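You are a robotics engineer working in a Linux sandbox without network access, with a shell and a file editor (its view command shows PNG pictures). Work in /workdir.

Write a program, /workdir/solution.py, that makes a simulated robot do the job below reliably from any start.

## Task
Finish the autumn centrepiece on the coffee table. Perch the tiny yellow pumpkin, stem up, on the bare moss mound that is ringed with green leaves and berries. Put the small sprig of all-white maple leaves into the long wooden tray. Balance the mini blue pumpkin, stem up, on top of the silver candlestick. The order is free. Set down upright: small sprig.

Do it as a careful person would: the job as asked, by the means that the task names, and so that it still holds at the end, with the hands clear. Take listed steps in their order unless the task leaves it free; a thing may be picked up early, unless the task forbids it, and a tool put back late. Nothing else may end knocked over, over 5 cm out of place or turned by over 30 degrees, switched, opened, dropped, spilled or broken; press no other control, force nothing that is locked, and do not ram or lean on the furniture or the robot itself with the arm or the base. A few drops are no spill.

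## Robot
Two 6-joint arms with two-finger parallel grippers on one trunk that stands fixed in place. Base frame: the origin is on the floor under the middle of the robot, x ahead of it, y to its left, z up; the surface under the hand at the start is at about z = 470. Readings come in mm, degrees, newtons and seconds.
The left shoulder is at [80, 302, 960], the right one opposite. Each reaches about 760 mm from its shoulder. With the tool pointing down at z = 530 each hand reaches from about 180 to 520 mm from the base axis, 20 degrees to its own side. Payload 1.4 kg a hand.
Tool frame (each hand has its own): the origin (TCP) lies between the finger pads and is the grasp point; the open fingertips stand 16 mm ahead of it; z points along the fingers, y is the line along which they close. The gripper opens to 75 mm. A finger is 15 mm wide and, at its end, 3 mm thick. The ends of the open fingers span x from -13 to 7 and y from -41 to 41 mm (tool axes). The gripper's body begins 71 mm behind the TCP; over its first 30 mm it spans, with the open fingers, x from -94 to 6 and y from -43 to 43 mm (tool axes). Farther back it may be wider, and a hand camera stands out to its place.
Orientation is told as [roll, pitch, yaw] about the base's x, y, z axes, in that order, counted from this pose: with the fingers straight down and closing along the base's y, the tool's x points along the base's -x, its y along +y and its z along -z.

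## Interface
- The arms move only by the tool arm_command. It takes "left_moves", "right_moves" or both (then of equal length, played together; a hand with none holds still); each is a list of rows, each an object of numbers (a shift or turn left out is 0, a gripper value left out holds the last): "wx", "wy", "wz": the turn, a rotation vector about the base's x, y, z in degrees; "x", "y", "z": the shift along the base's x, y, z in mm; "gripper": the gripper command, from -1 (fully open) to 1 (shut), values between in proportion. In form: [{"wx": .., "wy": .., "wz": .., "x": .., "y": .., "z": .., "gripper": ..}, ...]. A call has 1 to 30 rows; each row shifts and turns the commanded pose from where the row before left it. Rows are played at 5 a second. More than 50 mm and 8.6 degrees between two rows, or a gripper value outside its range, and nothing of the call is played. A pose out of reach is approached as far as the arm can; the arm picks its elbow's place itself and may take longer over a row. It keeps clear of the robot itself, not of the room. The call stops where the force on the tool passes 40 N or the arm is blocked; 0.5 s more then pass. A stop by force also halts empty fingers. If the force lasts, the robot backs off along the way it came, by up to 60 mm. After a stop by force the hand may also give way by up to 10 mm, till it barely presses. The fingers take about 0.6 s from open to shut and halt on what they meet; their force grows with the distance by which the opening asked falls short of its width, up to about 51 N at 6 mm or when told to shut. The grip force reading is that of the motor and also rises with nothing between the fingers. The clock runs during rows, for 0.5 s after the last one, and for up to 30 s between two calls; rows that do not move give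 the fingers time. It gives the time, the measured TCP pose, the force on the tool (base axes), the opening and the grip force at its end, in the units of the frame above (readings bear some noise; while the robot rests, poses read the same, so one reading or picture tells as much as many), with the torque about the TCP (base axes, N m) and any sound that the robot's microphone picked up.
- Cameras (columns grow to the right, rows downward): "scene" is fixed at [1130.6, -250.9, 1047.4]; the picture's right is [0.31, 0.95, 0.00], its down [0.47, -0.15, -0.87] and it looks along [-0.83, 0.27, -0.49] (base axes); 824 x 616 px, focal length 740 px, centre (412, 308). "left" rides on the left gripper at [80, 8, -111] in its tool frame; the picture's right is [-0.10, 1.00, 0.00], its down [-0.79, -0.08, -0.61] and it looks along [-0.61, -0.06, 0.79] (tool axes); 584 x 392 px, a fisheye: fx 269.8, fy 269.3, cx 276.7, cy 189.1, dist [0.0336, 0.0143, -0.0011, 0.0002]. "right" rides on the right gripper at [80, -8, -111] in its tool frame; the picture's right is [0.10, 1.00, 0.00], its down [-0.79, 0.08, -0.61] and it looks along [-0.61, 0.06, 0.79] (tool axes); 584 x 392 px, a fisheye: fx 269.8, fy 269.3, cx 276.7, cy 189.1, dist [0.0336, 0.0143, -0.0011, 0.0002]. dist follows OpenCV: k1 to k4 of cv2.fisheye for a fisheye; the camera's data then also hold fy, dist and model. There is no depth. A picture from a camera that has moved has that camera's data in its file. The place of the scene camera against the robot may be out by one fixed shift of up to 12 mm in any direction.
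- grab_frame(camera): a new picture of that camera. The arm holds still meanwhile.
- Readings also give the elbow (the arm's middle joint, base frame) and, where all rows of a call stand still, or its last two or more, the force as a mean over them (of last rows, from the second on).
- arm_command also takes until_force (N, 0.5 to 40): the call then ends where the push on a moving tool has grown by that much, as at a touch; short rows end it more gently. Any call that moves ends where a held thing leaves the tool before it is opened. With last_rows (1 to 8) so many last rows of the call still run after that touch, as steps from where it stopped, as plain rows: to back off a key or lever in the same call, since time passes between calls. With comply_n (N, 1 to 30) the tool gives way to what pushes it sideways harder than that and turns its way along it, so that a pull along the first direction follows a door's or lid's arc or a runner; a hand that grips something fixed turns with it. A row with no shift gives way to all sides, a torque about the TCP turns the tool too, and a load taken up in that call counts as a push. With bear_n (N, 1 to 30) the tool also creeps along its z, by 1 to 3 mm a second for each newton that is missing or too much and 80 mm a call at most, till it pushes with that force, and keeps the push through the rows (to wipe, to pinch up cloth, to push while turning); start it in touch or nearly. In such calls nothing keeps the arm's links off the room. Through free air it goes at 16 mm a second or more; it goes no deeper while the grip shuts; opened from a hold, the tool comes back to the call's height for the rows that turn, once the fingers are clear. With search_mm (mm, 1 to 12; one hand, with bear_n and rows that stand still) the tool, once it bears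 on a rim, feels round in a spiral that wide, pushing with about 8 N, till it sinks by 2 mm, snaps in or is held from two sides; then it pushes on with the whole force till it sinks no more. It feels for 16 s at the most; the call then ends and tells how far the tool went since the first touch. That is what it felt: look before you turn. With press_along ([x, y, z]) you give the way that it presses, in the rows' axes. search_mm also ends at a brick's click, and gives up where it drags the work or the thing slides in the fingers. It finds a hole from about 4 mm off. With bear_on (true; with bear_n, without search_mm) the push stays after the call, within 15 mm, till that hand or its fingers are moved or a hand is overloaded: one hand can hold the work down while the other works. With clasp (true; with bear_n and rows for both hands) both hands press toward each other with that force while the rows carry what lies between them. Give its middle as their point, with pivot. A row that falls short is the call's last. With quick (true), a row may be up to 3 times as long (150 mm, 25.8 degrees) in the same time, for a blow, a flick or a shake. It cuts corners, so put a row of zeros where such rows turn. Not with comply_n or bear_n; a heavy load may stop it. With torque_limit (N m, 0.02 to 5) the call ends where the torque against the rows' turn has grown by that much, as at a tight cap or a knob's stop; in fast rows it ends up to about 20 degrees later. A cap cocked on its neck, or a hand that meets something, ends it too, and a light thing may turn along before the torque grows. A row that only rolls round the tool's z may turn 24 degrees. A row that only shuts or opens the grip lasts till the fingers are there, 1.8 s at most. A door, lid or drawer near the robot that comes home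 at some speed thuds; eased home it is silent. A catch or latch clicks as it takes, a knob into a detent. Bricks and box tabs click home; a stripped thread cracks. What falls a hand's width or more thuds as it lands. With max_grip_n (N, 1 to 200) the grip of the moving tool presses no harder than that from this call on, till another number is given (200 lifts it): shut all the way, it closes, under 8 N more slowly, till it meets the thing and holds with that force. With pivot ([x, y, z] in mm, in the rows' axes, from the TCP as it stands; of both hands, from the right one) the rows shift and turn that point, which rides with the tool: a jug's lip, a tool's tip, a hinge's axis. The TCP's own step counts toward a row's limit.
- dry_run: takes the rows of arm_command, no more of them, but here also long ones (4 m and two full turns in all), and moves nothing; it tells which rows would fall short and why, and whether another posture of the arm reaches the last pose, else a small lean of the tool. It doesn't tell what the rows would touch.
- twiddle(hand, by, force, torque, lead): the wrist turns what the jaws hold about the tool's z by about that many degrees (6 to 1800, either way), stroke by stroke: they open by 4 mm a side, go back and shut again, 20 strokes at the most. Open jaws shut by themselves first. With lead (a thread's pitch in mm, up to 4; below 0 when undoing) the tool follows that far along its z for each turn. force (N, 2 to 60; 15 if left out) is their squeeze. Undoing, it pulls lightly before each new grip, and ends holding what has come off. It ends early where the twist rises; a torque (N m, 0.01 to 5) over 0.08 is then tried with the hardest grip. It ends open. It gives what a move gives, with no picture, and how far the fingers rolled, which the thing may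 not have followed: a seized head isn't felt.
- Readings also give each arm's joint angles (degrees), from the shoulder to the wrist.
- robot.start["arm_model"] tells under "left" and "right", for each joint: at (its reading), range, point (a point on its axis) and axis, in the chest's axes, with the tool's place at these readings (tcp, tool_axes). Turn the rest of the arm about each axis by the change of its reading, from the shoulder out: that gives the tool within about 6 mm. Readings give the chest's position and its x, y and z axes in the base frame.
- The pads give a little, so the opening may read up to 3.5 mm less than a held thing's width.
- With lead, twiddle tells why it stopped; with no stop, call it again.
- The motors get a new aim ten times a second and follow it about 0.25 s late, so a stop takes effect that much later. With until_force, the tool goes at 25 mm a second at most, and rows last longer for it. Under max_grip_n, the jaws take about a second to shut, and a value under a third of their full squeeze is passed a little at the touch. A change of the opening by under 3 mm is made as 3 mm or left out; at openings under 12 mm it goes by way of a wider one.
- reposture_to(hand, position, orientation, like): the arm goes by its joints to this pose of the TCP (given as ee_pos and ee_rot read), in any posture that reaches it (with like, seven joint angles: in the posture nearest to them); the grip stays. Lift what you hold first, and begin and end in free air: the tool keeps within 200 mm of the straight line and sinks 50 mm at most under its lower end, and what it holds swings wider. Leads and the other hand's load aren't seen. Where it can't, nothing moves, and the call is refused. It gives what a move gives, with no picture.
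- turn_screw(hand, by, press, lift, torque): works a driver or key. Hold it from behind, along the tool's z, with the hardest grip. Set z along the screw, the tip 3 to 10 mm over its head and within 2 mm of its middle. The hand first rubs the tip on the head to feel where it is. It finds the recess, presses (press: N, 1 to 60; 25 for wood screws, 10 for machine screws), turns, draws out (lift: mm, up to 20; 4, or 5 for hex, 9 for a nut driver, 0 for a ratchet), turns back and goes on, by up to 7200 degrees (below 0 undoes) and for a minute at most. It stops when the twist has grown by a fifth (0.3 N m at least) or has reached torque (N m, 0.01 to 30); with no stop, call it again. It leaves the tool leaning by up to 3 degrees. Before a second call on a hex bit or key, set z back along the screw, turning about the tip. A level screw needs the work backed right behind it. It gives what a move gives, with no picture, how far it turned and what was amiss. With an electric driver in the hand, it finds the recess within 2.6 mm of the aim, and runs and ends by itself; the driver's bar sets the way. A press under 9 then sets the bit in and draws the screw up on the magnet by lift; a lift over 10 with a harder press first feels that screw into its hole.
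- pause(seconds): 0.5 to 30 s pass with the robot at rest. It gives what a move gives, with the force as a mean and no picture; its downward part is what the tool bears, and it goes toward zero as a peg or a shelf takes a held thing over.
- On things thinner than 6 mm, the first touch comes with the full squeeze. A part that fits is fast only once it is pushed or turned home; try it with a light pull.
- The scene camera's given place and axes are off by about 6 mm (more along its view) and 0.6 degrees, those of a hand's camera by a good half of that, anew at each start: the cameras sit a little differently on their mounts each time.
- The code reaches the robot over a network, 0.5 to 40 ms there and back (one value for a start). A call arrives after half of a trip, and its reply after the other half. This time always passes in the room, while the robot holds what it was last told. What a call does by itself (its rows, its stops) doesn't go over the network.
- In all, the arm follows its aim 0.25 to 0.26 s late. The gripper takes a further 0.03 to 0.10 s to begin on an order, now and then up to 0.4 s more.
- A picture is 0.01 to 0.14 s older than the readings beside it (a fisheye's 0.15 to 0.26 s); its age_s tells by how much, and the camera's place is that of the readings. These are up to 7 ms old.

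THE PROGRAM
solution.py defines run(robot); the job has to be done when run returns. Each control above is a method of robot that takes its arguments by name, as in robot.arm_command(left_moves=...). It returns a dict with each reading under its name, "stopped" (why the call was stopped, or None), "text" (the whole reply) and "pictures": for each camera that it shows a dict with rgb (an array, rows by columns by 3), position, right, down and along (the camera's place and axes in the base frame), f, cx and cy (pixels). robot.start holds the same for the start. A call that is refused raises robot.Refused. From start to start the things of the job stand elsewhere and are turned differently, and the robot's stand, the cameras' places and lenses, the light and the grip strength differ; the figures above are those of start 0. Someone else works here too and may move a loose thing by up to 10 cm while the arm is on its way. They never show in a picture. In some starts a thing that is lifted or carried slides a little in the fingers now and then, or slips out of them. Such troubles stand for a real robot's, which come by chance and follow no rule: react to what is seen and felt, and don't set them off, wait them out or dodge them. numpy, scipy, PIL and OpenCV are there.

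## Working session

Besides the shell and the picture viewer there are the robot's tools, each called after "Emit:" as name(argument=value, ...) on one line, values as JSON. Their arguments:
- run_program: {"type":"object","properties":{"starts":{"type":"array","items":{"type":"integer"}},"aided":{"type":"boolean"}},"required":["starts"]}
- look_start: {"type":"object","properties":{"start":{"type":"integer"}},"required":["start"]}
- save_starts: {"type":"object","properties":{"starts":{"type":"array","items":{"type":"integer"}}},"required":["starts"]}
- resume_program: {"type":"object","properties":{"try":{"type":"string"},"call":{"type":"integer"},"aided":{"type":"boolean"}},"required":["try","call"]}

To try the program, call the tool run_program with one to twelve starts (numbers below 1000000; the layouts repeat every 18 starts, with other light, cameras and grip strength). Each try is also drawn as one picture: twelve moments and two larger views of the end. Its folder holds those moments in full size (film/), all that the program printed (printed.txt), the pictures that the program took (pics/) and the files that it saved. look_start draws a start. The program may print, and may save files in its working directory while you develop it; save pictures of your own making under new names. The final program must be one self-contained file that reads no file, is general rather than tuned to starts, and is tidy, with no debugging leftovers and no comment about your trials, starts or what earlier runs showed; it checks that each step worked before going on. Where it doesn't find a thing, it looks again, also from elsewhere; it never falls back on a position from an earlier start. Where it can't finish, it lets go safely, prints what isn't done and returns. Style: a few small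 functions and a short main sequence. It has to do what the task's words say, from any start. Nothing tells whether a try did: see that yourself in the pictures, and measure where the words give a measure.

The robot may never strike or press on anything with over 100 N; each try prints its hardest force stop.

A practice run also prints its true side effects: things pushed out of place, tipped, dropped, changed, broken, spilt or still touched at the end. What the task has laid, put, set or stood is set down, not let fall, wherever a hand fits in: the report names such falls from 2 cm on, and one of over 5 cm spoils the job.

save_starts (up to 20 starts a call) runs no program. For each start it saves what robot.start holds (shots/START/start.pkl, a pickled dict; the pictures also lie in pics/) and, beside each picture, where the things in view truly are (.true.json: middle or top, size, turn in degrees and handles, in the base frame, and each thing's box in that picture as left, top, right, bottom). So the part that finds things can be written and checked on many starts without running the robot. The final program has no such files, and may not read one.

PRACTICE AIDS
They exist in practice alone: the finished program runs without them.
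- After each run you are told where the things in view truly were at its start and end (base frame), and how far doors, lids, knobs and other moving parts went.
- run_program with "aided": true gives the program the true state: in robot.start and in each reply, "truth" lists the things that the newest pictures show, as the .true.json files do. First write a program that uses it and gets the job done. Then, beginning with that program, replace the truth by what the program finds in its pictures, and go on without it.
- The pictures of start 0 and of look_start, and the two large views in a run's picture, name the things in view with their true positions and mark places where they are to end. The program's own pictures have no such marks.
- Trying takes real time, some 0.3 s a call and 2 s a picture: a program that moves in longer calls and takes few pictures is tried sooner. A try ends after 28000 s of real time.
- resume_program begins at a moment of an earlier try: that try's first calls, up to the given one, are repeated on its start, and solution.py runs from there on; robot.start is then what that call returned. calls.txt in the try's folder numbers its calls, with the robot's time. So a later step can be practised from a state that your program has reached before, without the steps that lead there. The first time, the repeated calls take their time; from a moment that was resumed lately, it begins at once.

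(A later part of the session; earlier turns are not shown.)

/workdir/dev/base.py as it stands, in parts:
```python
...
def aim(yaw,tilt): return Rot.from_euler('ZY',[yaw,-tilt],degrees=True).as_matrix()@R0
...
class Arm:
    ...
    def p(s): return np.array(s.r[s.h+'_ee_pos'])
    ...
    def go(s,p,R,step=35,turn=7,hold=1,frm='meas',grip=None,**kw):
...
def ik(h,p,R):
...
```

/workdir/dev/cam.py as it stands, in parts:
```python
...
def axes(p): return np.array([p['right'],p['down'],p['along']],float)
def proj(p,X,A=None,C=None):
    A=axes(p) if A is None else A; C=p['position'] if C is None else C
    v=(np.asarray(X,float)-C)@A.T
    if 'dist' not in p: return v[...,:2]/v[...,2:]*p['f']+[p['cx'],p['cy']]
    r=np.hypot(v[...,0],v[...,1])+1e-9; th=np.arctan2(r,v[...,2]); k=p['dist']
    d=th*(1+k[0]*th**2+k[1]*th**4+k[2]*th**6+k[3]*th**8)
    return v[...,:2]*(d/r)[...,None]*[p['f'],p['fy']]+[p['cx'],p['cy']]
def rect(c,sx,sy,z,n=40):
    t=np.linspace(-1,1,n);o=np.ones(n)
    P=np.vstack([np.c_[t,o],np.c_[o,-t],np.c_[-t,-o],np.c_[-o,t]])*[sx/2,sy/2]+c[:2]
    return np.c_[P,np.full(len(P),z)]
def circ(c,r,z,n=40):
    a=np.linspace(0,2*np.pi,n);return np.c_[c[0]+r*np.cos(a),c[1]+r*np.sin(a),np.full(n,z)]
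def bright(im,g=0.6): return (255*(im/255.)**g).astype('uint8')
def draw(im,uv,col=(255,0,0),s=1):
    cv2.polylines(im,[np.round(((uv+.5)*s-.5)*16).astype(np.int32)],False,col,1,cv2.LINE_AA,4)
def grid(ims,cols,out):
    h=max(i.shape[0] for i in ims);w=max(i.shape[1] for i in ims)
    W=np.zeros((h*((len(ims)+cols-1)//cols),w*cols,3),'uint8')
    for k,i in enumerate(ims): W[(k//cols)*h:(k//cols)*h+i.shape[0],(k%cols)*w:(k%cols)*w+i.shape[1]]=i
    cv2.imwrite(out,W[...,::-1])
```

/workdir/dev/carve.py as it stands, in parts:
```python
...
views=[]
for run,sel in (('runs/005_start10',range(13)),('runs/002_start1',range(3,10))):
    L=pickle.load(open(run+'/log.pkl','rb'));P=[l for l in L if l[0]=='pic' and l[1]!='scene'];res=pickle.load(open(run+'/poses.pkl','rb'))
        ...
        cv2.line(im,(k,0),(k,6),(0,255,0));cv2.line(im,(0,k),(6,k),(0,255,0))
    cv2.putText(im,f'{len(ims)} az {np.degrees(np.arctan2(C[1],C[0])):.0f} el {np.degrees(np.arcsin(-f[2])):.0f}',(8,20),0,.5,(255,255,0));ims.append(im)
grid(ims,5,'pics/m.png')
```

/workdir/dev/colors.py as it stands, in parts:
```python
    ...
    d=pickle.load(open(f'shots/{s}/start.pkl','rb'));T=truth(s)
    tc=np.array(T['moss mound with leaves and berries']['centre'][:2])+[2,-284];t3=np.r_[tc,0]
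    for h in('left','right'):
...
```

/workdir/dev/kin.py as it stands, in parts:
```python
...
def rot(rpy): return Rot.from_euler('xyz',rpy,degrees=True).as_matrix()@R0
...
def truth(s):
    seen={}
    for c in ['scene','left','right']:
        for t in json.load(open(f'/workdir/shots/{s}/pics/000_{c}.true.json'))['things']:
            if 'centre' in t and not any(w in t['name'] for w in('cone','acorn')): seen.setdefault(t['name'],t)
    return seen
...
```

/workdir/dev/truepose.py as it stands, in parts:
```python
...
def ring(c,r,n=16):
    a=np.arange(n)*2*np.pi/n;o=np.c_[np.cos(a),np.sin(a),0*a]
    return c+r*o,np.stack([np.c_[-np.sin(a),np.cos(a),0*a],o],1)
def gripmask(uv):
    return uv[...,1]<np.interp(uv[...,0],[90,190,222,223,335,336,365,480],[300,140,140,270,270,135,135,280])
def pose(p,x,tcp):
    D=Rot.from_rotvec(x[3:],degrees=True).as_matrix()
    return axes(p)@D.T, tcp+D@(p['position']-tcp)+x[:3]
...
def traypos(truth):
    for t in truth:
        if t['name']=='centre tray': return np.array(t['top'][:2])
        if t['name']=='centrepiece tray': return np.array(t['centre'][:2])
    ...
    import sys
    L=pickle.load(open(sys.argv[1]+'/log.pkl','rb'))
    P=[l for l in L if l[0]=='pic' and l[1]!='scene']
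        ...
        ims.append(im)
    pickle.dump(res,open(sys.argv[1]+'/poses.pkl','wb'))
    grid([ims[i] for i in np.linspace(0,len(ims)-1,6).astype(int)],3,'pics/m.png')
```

View /workdir/pics/m.png

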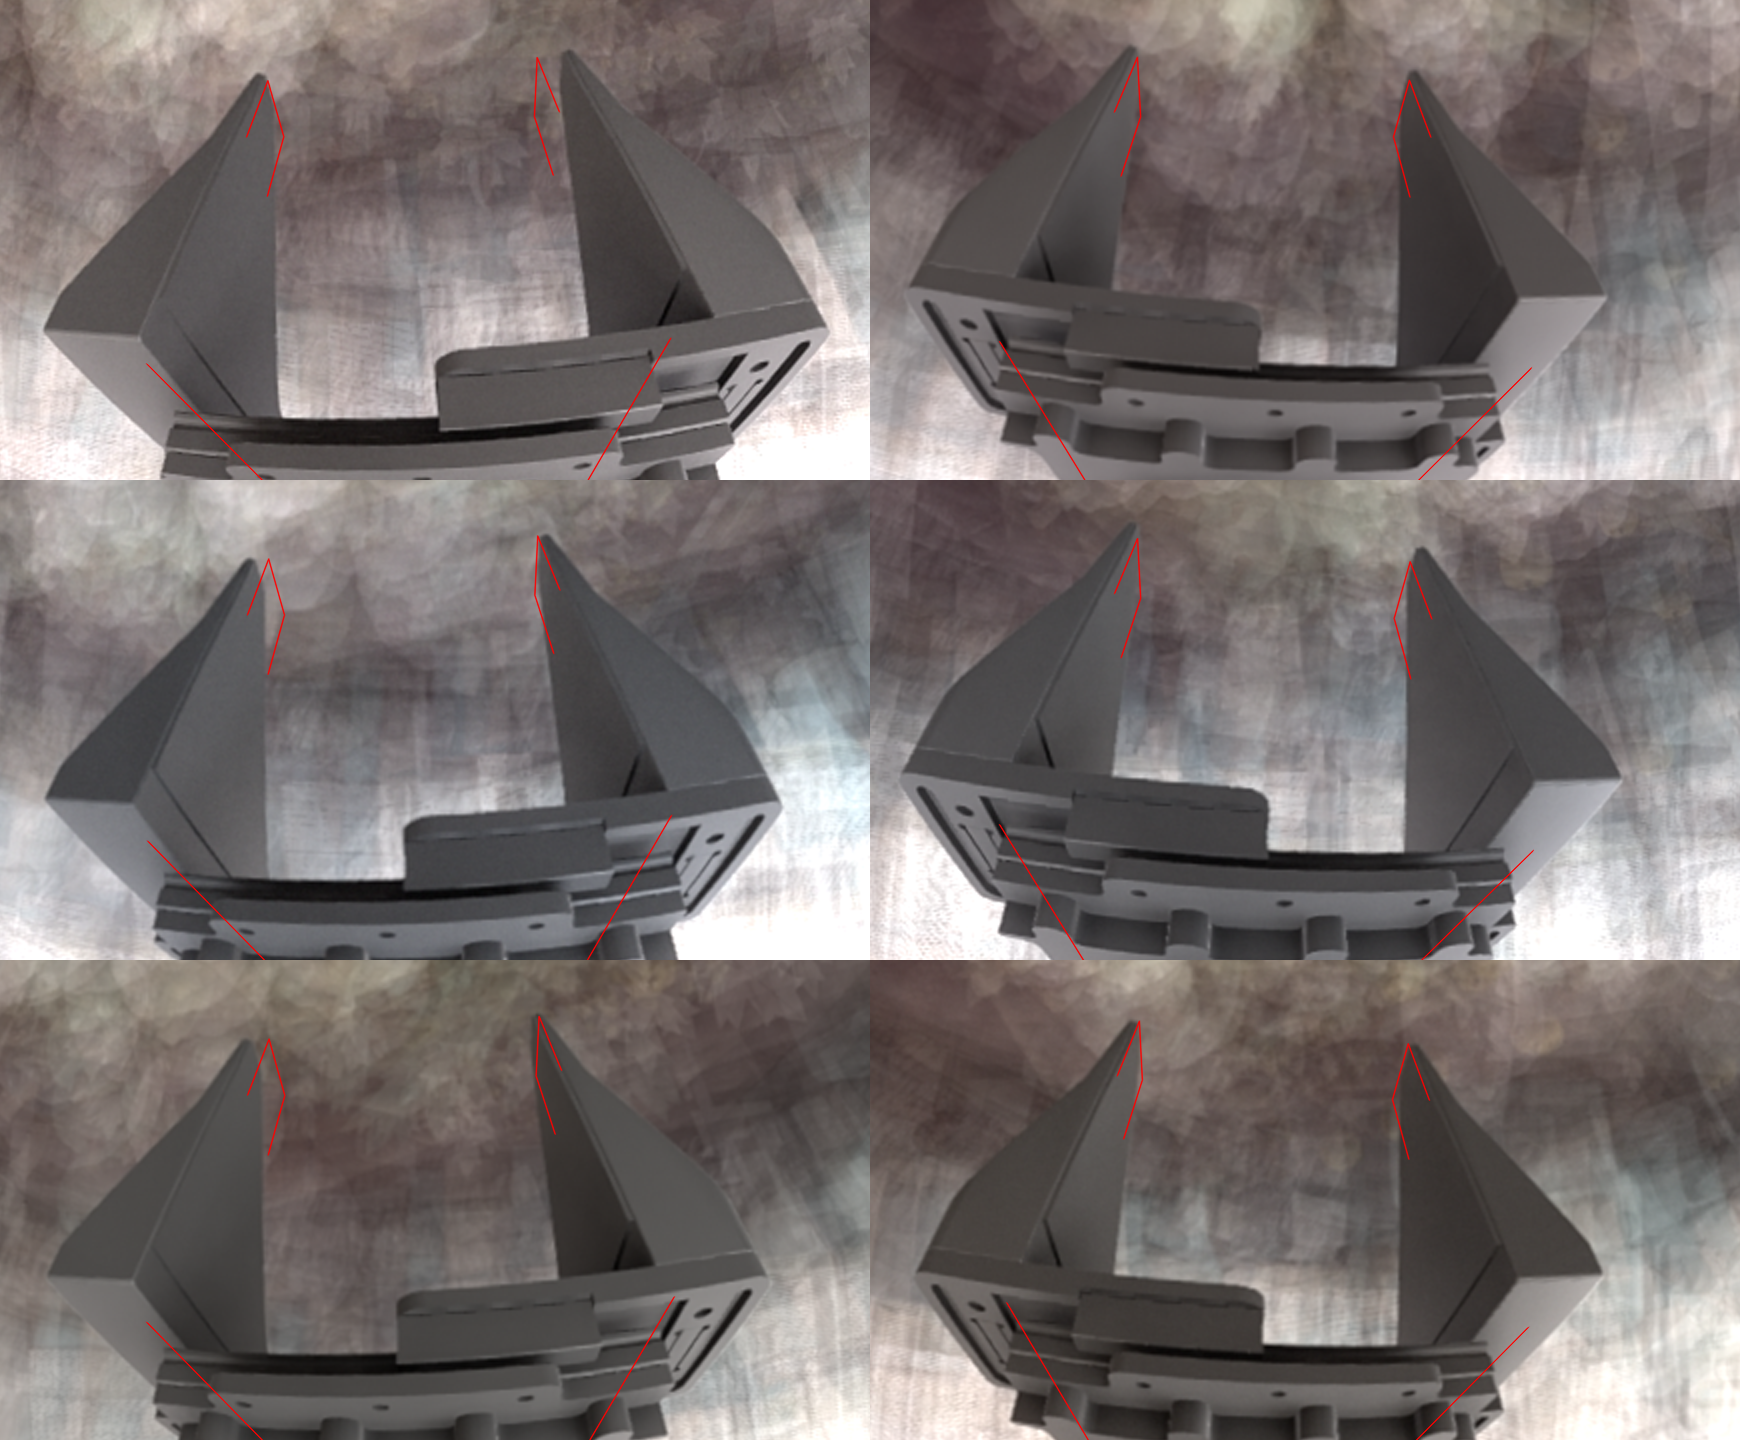

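```bash
cd /workdir; cat >> dev/cam.py <<'E'
def ray(p,uv):
    m=(np.atleast_2d(uv)-[p['cx'],p['cy']])/[p['f'],p['fy']];d=np.hypot(*m.T);th=d.copy();k=p['dist']
    for _ in range(20): th=d/(1+k[0]*th**2+k[1]*th**4+k[2]*th**6+k[3]*th**8)
    return np.c_[m*(np.sin(th)/d)[:,None],np.cos(th)]
E
cat > dev/a5.py <<'E'
from cam import *
from kin import rot
from scipy.optimize import least_squares
M={}
for h in('left','right'):
    a=[]
    for s in range(36):
        d=pickle.load(open(f'shots/{s}/start.pkl','rb'));p=d['pictures'][h];R=rot(d[h+'_ee_rot'])
        a.append(np.r_[(p['position']-d[h+'_ee_pos'])@R,(axes(p)@R).ravel(),p['f'],p['cx'],p['cy'],p['dist'][0]])
    a=np.array(a);np.set_printoptions(precision=3);print(h,a.mean(0),a.std(0));M[h]=a.mean(0)
np.set_printoptions(precision=1)
C=M['right'][:3];A=M['right'][3:12].reshape(3,3)
def bp(px,ax,val):
    uv=(np.array(px,float)-[870-150,960-240]+.5)/2-.5;r=ray(p,uv)@A
    return C+r*((val-C[ax])/r[:,ax])[:,None]
print(bp([(1412,1045),(1406,1060),(1402,1150),(1399,1345)],1,37.5));print(bp([(1133,1021),(1138,1040),(1132,1110),(1116,1265)],1,-37.5))
print(bp([(1420,1050),(1465,1116),(1510,1165),(1585,1245),(1602,1273)],0,7));print(bp([(1125,1028),(1075,1090),(1030,1125),(960,1192),(916,1268)],0,7))
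# leaves
V=pickle.load(open('dev/sprigviews.pkl','rb'))
def vproj(i,X):
    C=V[i][2];tgt=np.array([0,0,60.]);f=tgt-C;D=np.linalg.norm(f);f/=D;r=np.cross(f,[0,0,1]);r/=np.linalg.norm(r);d=np.cross(f,r)
    v=X-C;return np.array([v@r,v@d])/(v@f)*D*2.2+170+[i%5*340,i//5*340]
obs={'ring':{0:(156,194),1:(500,185),2:(838,226),3:(1181,250),4:(1514,258),5:(167,594),6:(511,584),7:(857,603),8:(1192,528),9:(1520,573),10:(168,930),11:(497,855),12:(840,875),13:(1203,897),14:(1538,900),15:(171,1275),16:(524,1232),17:(856,1270),18:(1192,1295),19:(1544,1237)},
'Atip':{13:(1110,752),16:(428,1101),19:(1454,1098),3:(1272,74),2:(936,109),4:(1606,58),7:(835,355),9:(1576,444),6:(533,343),17:(857,1047),5:(237,366)},
'Aout':{13:(1037,840),16:(356,1186),19:(1380,1181),3:(1341,124),2:(1002,130),7:(767,395),9:(1674,518),0:(318,149),12:(997,818),11:(640,925),1:(575,32),10:(252,936),6:(493,352)},
'Ain':{13:(1204,818),16:(527,1158),19:(1553,1156),3:(1188,122),2:(838,140),4:(1530,140)},
'Ajun':{13:(1128,838),16:(449,1183),19:(1474,1180),3:(1256,150),2:(912,158),7:(813,458),9:(1584,512)},
'Btip':{13:(1248,777),16:(567,1118),19:(1586,1122),4:(1492,132),7:(904,448),14:(1586,764)},
'Bout':{13:(1288,872),16:(610,1208),19:(1632,1213),4:(1423,154),3:(1117,105),2:(771,106),5:(90,526),0:(82,115),12:(763,792),7:(853,577)},
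'Bin':{4:(1574,154),3:(1231,169),2:(884,184),5:(226,465),0:(208,199),12:(888,868)},
'Bjun':{13:(1216,853),16:(538,1192),19:(1560,1195),4:(1503,176),3:(1172,160),2:(828,163),5:(165,512),8:(1198,524)},
'Ctip':{13:(1315,798),16:(632,1133),19:(1655,1141),7:(967,548),17:(947,1266),8:(1256,618)},
'Cout':{13:(1334,858),16:(654,1192),19:(1675,1198),3:(1064,153),4:(1387,228),5:(88,617),2:(719,150),8:(1196,648)},
'Cin':{4:(1502,234),5:(196,568),3:(1138,205),2:(798,205)},
'Cjun':{13:(1283,848),16:(604,1184),19:(1627,1189),7:(912,590),8:(1215,590),17:(897,1290)}}
K=list(obs)
def res(x):
    X=x[:3*len(K)].reshape(-1,3);S=x[3*len(K):].reshape(-1,2)
    return np.concatenate([vproj(i,X[k])+S[i]-u for k,n in enumerate(K) for i,u in obs[n].items()]+[S.ravel()/8,[(X[0,2]-3)*5]])
r=least_squares(res,np.r_[np.tile([0,0,60.],len(K)),np.zeros(40)],loss='soft_l1',f_scale=2)
X=dict(zip(K,r.x[:3*len(K)].reshape(-1,3)));print(np.percentile(abs(r.fun),[50,90,99]))
print('ring',X['ring']);o=X['ring']*[1,1,0]
for k in K: print(k,X[k]-o)
for l in 'ABC':
    P=np.array([X[l+n]-o for n in('tip','out','in','jun')]);u,s,vt=np.linalg.svd(P-P.mean(0));print(l,s,(vt[2]*100))
E
python3 dev/a5.py
```

```text
left [  80.523    7.789 -111.277   -0.097    0.995   -0.      -0.787   -0.077   -0.612   -0.609   -0.06     0.791  269.8    276.7    189.1      0.034] [0.388 0.356 0.231 0.001 0.    0.001 0.001 0.001 0.001 0.001 0.001 0.001 0.    0.    0.    0.   ]
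right [  80.596   -7.744 -110.358    0.098    0.995    0.      -0.787    0.077   -0.612   -0.609    0.06     0.791  269.8    276.7    189.1      0.034] [0.765 0.794 0.33  0.001 0.    0.001 0.001 0.001 0.001 0.001 0.001 0.001 0.    0.    0.    0.   ]
[[  7.7  37.5  13.2]
 [  1.7  37.5  14.6]
 [-16.6  37.5  -3. ]
 [-46.   37.5 -47.2]]
[[ 10.  -37.5   9.5]
 [  1.4 -37.5  14.1]
 [-13.7 -37.5   2. ]
 [-39.  -37.5 -31.5]]
[[  7.   39.8  12.1]
 [  7.   44.9 -15.8]
 [  7.   51.2 -32. ]
 [  7.   61.  -54.2]
 [  7.   62.1 -61.1]]
[[  7.  -40.1  10.7]
 [  7.  -45.4 -17.3]
 [  7.  -51.6 -30.3]
 [  7.  -59.  -50.6]
 [  7.  -60.1 -68.3]]
[ 1.1  4.1 17.3]
ring [ 9.9 -2.1  2.9]
ring [0.  0.  2.9]
Atip [-36.8  10.5 124.1]
Aout [-68.3  -9.2  91.2]
Ain [-3.1  4.4 92.1]
Ajun [-34.1  -1.9  77. ]
Btip [ 11.4  12.8 109.4]
Bout [ 31.7 -14.4  83.7]
Bin [-24.7  15.1  82. ]
Bjun [ 3.1 -0.5 67.1]
Ctip [43.4 23.3 78.1]
Cout [55.5  0.4 64.4]
Cin [13.6 21.7 59.1]
Cjun [35.2  8.5 51.6]
A [47.1 36.   3.8] [-19.5  93.7 -29.1]
B [45.1 32.7  4.4] [ 43.8  81.6 -37.8]
C [33.7 22.7  3.7] [ 42.2  70.  -57.6]
```

```bash
cd /workdir; cat > dev/a6.py <<'E'
from truepose import *
from kin import truth
views=[]
for run in ('runs/002_start1','runs/003_start1','runs/003_start7','runs/003_start12'):
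    L=pickle.load(open(run+'/log.pkl','rb'));P=[l for l in L if l[0]=='pic' and l[1]!='scene'];res=pickle.load(open(run+'/poses.pkl','rb'))
    tc=traypos(sum([l[4]['truth'] for l in P],[]))
    for l,r in zip(P,res):
        p=l[4]['pictures'][l[1]];A,C=pose(p,r[2],r[4]);C=C-np.r_[tc+[4,276],547]
        uv=proj(p,ring(np.zeros(3),70)[0],A,C)
        if gripmask(uv).all() and uv[:,1].min()>0 and np.linalg.norm(C)<380: views.append((p,A,C))
views.sort(key=lambda v:-v[2][2]/np.linalg.norm(v[2]));print(len(views))
views=[views[i] for i in np.linspace(0,len(views)-1,8).astype(int)]
for s in (1,2,6,13,4,5,3,15):
    d=pickle.load(open(f'shots/{s}/start.pkl','rb'));p=d['pictures']['scene'];c=np.array(truth(s)['moss mound with leaves and berries']['centre'])
    views.append((p,axes(p),p['position']-np.r_[c[:2]+[6,-8],547]))
ims=[]
for p,A,C in views:
    f=-C/np.linalg.norm(C);r=np.cross(f,[0,0,1]);r/=np.linalg.norm(r);d=np.cross(f,r)
    g=(np.arange(400)-200)/2;X=g[None,:,None]*r+g[:300,None,None]*d+d*20
    uv=proj(p,X,A,C).astype('float32');im=cv2.remap(bright(p['rgb'],.6),uv[...,0],uv[...,1],cv2.INTER_CUBIC)
    cv2.putText(im,f'{len(ims)} az {np.degrees(np.arctan2(C[1],C[0])):.0f} el {np.degrees(np.arcsin(-f[2])):.0f}',(8,20),0,.5,(255,255,0));ims.append(im)
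grid(ims,4,'pics/m.png');pickle.dump(views,open('dev/moundviews.pkl','wb'))
E
python3 dev/a6.py
```

```text
7
```

View /workdir/pics/m.png

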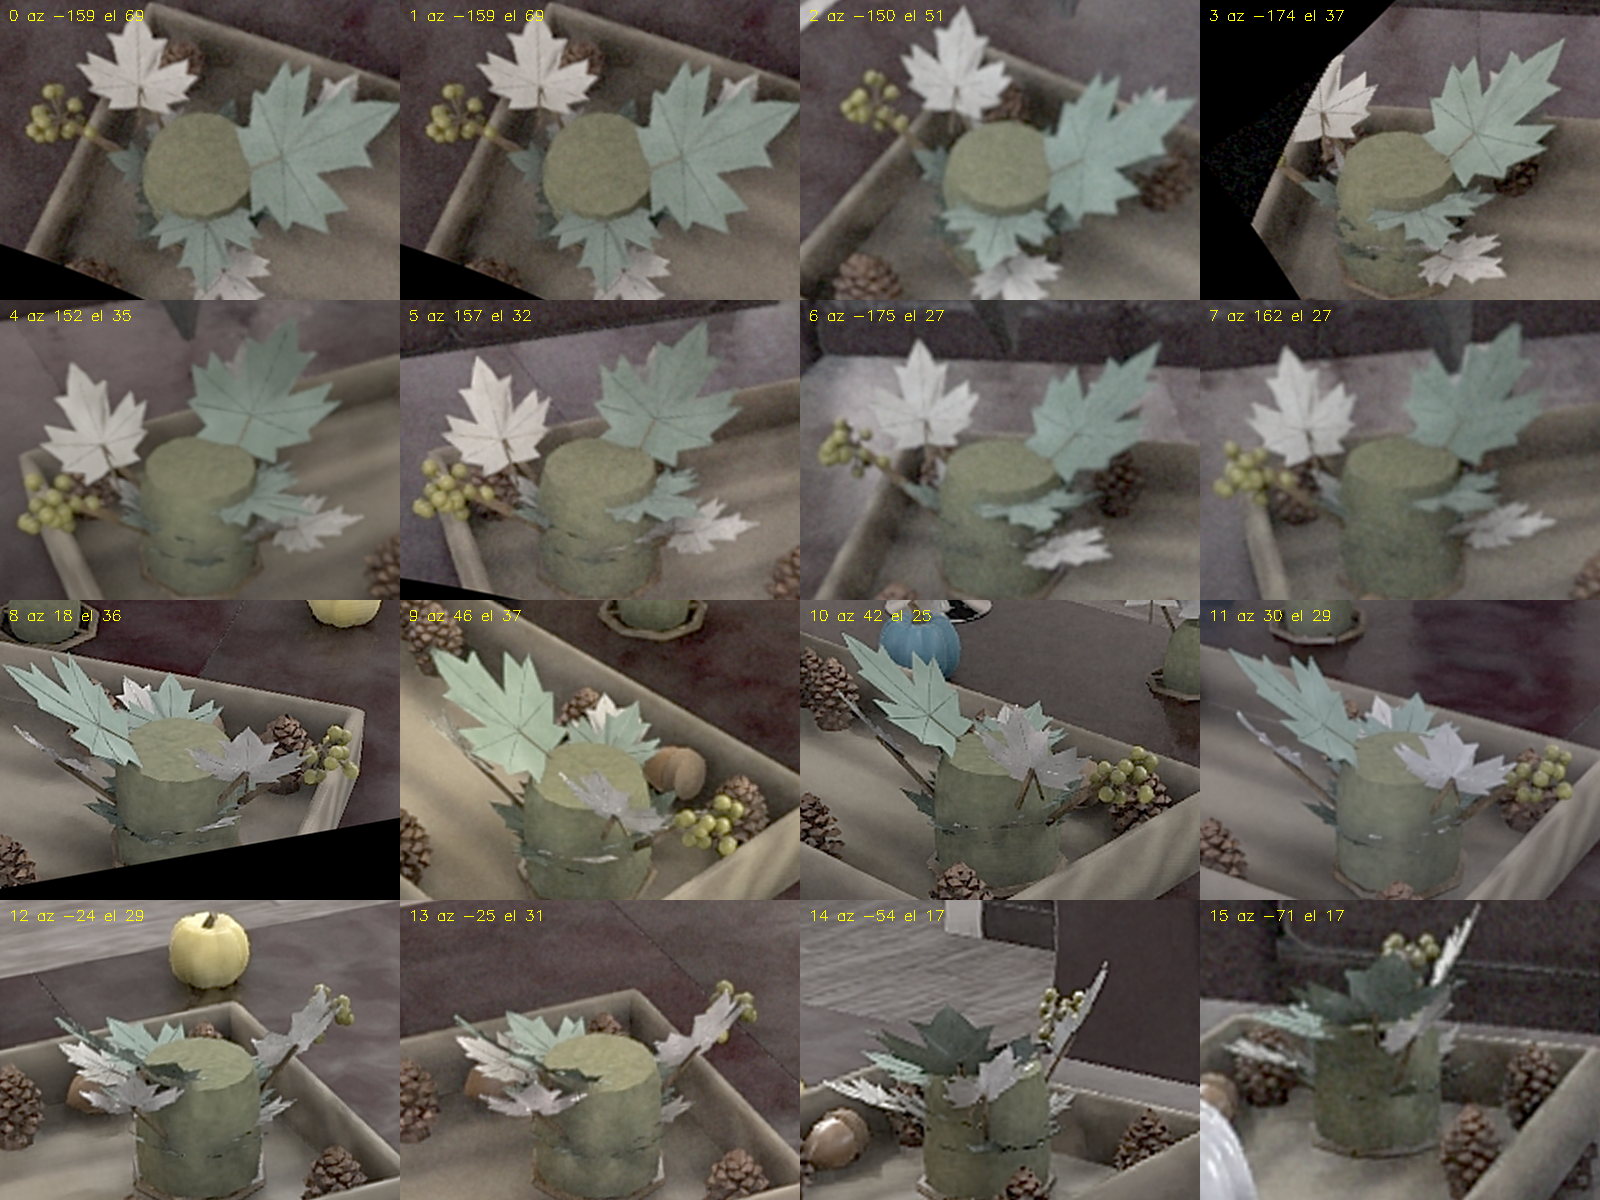

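```bash
cd /workdir; cat > dev/a7.py <<'E'
from cam import *
ims=[]
for s in (0,9,2,13):
    p=pickle.load(open(f'shots/{s}/start.pkl','rb'))['pictures']['scene'];im=bright(p['rgb'])
    for z in (800,860): draw(im,proj(p,rect([20,0],220,800,z)))
    for z in (500,650,800): draw(im,proj(p,circ([0,0],80,z)),(0,255,0))
    draw(im,proj(p,circ([0,0],30,960)),(0,255,0))
    ims.append(im[:400])
grid(ims,2,'pics/m.png')
E
python3 dev/a7.py
cat > dev/ex4.py <<'E'
def run(robot):
    L=Arm(robot,'left');Rr=Arm(robot,'right')
    Rr.go([250,-480,820],aim(0,0),frm='cmd')
    L.go([420,250,700],aim(0,15),frm='cmd')
    rng=np.random.default_rng(0);out=[]
    while len(out)<500:
        R=aim(rng.uniform(-150,110),rng.uniform(-15,55));p=np.array([rng.uniform(200,520),rng.uniform(-200,480),rng.uniform(490,800)])
        q,D=ik('left',p,R)
        if q is None or abs(q[3])>88 or abs(q[5])>118 or q[1]>118 or q[2]>175: continue
        row=dict(zip(['x','y','z','wx','wy','wz'],map(float,np.r_[p-L.cp,Rot.from_matrix(R@L.cR.T).as_rotvec(degrees=True)])))
        r=robot.dry_run(left_moves=[row]);out.append((p,R,q,D,{k:v for k,v in r.items() if k!='truth'}))
    pickle.dump(out,open('dry.pkl','wb'))
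E
cat dev/base.py dev/ex4.py > solution.py
```

```text
(no output)
```

View /workdir/pics/m.png

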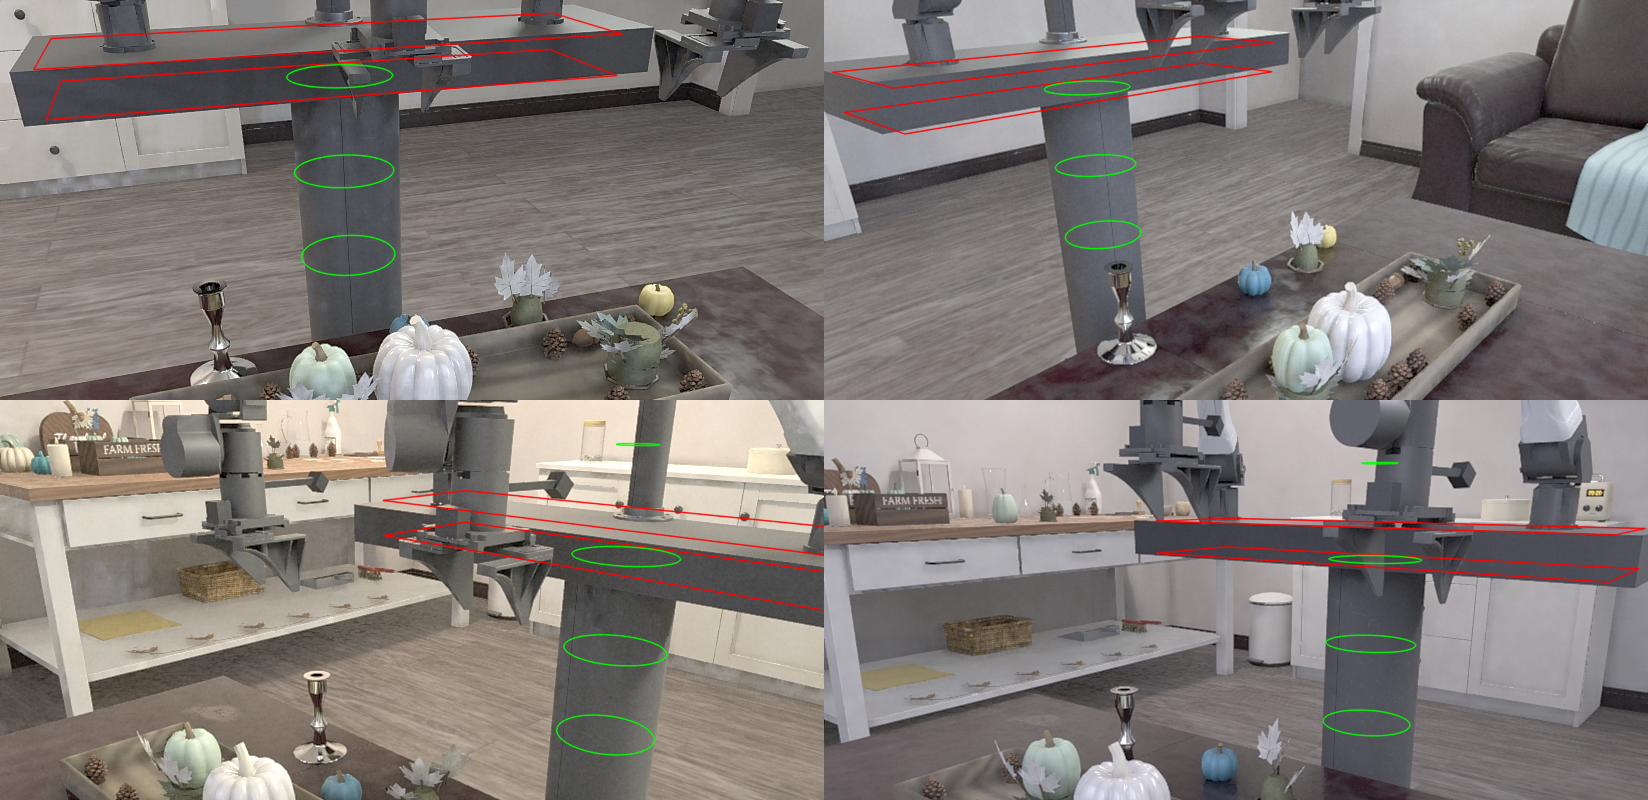

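Emit:
run_program(starts=[10])

```text
start 10: the program ran to its end; ended at 11 s after 502 calls; force stops 0; side effects: none; picture: runs/007_start10/film.png
truly, at the start (base frame, mm): tiny yellow pumpkin middle [359.0, 284.0, 494.0], turned -87.0 degrees; moss mound with leaves and berries middle [612.0, 219.0, 538.0], turned -90.0 degrees; white leaf pick middle [335.0, 149.0, 530.0], turned 75.0 degrees; mini pumpkin middle [345.0, -105.0, 500.0], turned 67.0 degrees; candlestick middle [351.0, -283.0, 540.0], turned 34.0 degrees; large acorn middle [533.0, 189.0, 491.0], turned 53.0 degrees; pine cone middle [544.0, 248.0, 502.0], turned 160.0 degrees; pine cone middle [545.0, 135.0, 502.0], turned -90.0 degrees; small mint pumpkin middle [612.0, -198.0, 567.0], turned -90.0 degrees; pine cone middle [534.0, -109.0, 497.0], turned -40.0 degrees; pearl pumpkin middle [602.0, -75.0, 548.0], turned -90.0 degrees; pine cone middle [545.0, -150.0, 502.0], turned 10.0 degrees; pine cone middle [535.0, -36.0, 499.0], turned -90.0 degrees; pine cone middle [548.0, 5.0, 502.0], turned -40.0 degrees; pine cone middle [548.0, -250.0, 502.0], turned 60.0 degrees; low moss mound with white leaves middle [622.0, -196.0, 541.0], turned -90.0 degrees
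truly, at the end (base frame, mm): tiny yellow pumpkin middle [359.0, 284.0, 494.0], turned -87.0 degrees; moss mound with leaves and berries middle [612.0, 219.0, 538.0], turned -90.0 degrees; white leaf pick middle [335.0, 149.0, 530.0], turned 75.0 degrees; mini pumpkin middle [345.0, -105.0, 500.0], turned 67.0 degrees; candlestick middle [351.0, -283.0, 540.0], turned 34.0 degrees; pine cone middle [544.0, 248.0, 502.0], turned 160.0 degrees; large acorn middle [533.0, 189.0, 491.0], turned 53.0 degrees; pine cone middle [545.0, 135.0, 502.0], turned -90.0 degrees; pine cone middle [689.0, 252.0, 502.0], turned 50.0 degrees; pine cone middle [548.0, 5.0, 502.0], turned -40.0 degrees; pine cone middle [688.0, 145.0, 502.0], turned 0.0 degrees; pine cone middle [535.0, -36.0, 499.0], turned -90.0 degrees; pearl pumpkin middle [602.0, -75.0, 548.0], turned -90.0 degrees; pine cone middle [534.0, -109.0, 497.0], turned -40.0 degrees; centrepiece tray middle [614.0, -65.0, 492.0], turned -90.0 degrees; pine cone middle [689.0, -29.0, 502.0], turned 100.0 degrees
```

```bash
cd /workdir; cat > dev/a8.py <<'E'
from base import *
import re,collections
D=pickle.load(open('runs/007_start10/dry.pkl','rb'))
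print(D[0][4])
c=collections.Counter(re.sub(r'[-\d.]+','#',d[4]['text']) for d in D)
for k,v in c.most_common(): print(v,k)
def body(P):
    bar=np.linalg.norm(np.maximum(abs(P-[20,0,826])-[140,420,31],0),axis=-1);col=np.hypot(P[...,0],P[...,1])-np.where(P[...,2]<800,85,30)
    return np.minimum(bar,col)
rows=[]
for p,R,q,Dd,r in D:
    a=np.radians(q[0]);u=np.array([np.cos(a),np.sin(a),0]);z=np.array([0,0,1]);S=np.array([60,300,960])+20*u
    q2,q4,q5=np.radians(q[1:4]);E=S+264*(np.sin(q2)*u+np.cos(q2)*z);f=q2+q4-np.radians(13.76);W=E+252.2*(np.sin(f)*u+np.cos(f)*z)
    I=p-R@[44,0,166.3];cam=p+R@[80,8,-111]
    fore=E+np.linspace(0,1,12)[:,None]*(W-E)
    rows.append(['short' in r['text'],body(W),body(I),body(cam),body(p+R@[-44,0,-90]),body(fore).min(),np.linalg.norm(fore-cam,axis=1).min(),Dd,*q])
rows=np.array(rows)
np.set_printoptions(precision=0)
bad=rows[rows[:,0]==1];good=rows[rows[:,0]==0]
print(len(bad),'good min',good.min(0),'\n good max',good.max(0))
g=good[:,1:7].min(0)
rest=bad[(bad[:,1:7]>g+8).all(1)];print(len(rest));print(rest[:40])
E
python3 dev/a8.py
```

```text
{'stopped': None, 'text': "left hand would fall short: row 1 (row 1: the arm would meet the robot's body; short by 158.0 mm and 6.0 degrees; no clear posture reaches the last pose from here; it does with the tool turned by [-4.0, 14.0, 0.0] degrees about the base axes)", 'left hand would fall short': "row 1 (row 1: the arm would meet the robot's body; short by 158.0 mm and 6.0 degrees; no clear posture reaches the last pose from here; it does with the tool turned by [-4.0, 14.0, 0.0] degrees about the base axes)", 'pictures': {}}
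443 every row is in reach
49 left hand would fall short: row # (row #: the arm would meet the robot's body; short by # mm and # degrees; no clear posture reaches the last pose from here; it does with the tool turned by [#, #, #] degrees about the base axes)
6 left hand would fall short: row # (row #: the arm would meet the robot's body; short by # mm and # degrees; no clear posture reaches the last pose from here)
2 left hand would fall short: row # (row #: the arm would meet the robot's body; short by # mm and # degrees; another posture of the arm reaches the last pose)
57 good min [   0.   54.   49.   29.   60.   28.  137.  136.  -69.    6.   20.  -75.  -53. -118.] 
 good max [  0. 434. 416. 418. 424. 304. 208. 515.  54. 102. 163.  79.  50. 117.]
3
[[  1. 146. 100. 141.  69. 146. 193. 385. -64.  47.  97.  23. -21.  56.]
 [  1. 188. 121.  65.  72. 188. 180. 165.   6.  -3. 157.  27.  -0.  81.]
 [  1.  63. 137. 225. 212.  45. 185. 274.  50.  89. 130. -56. -11.  32.]]
```

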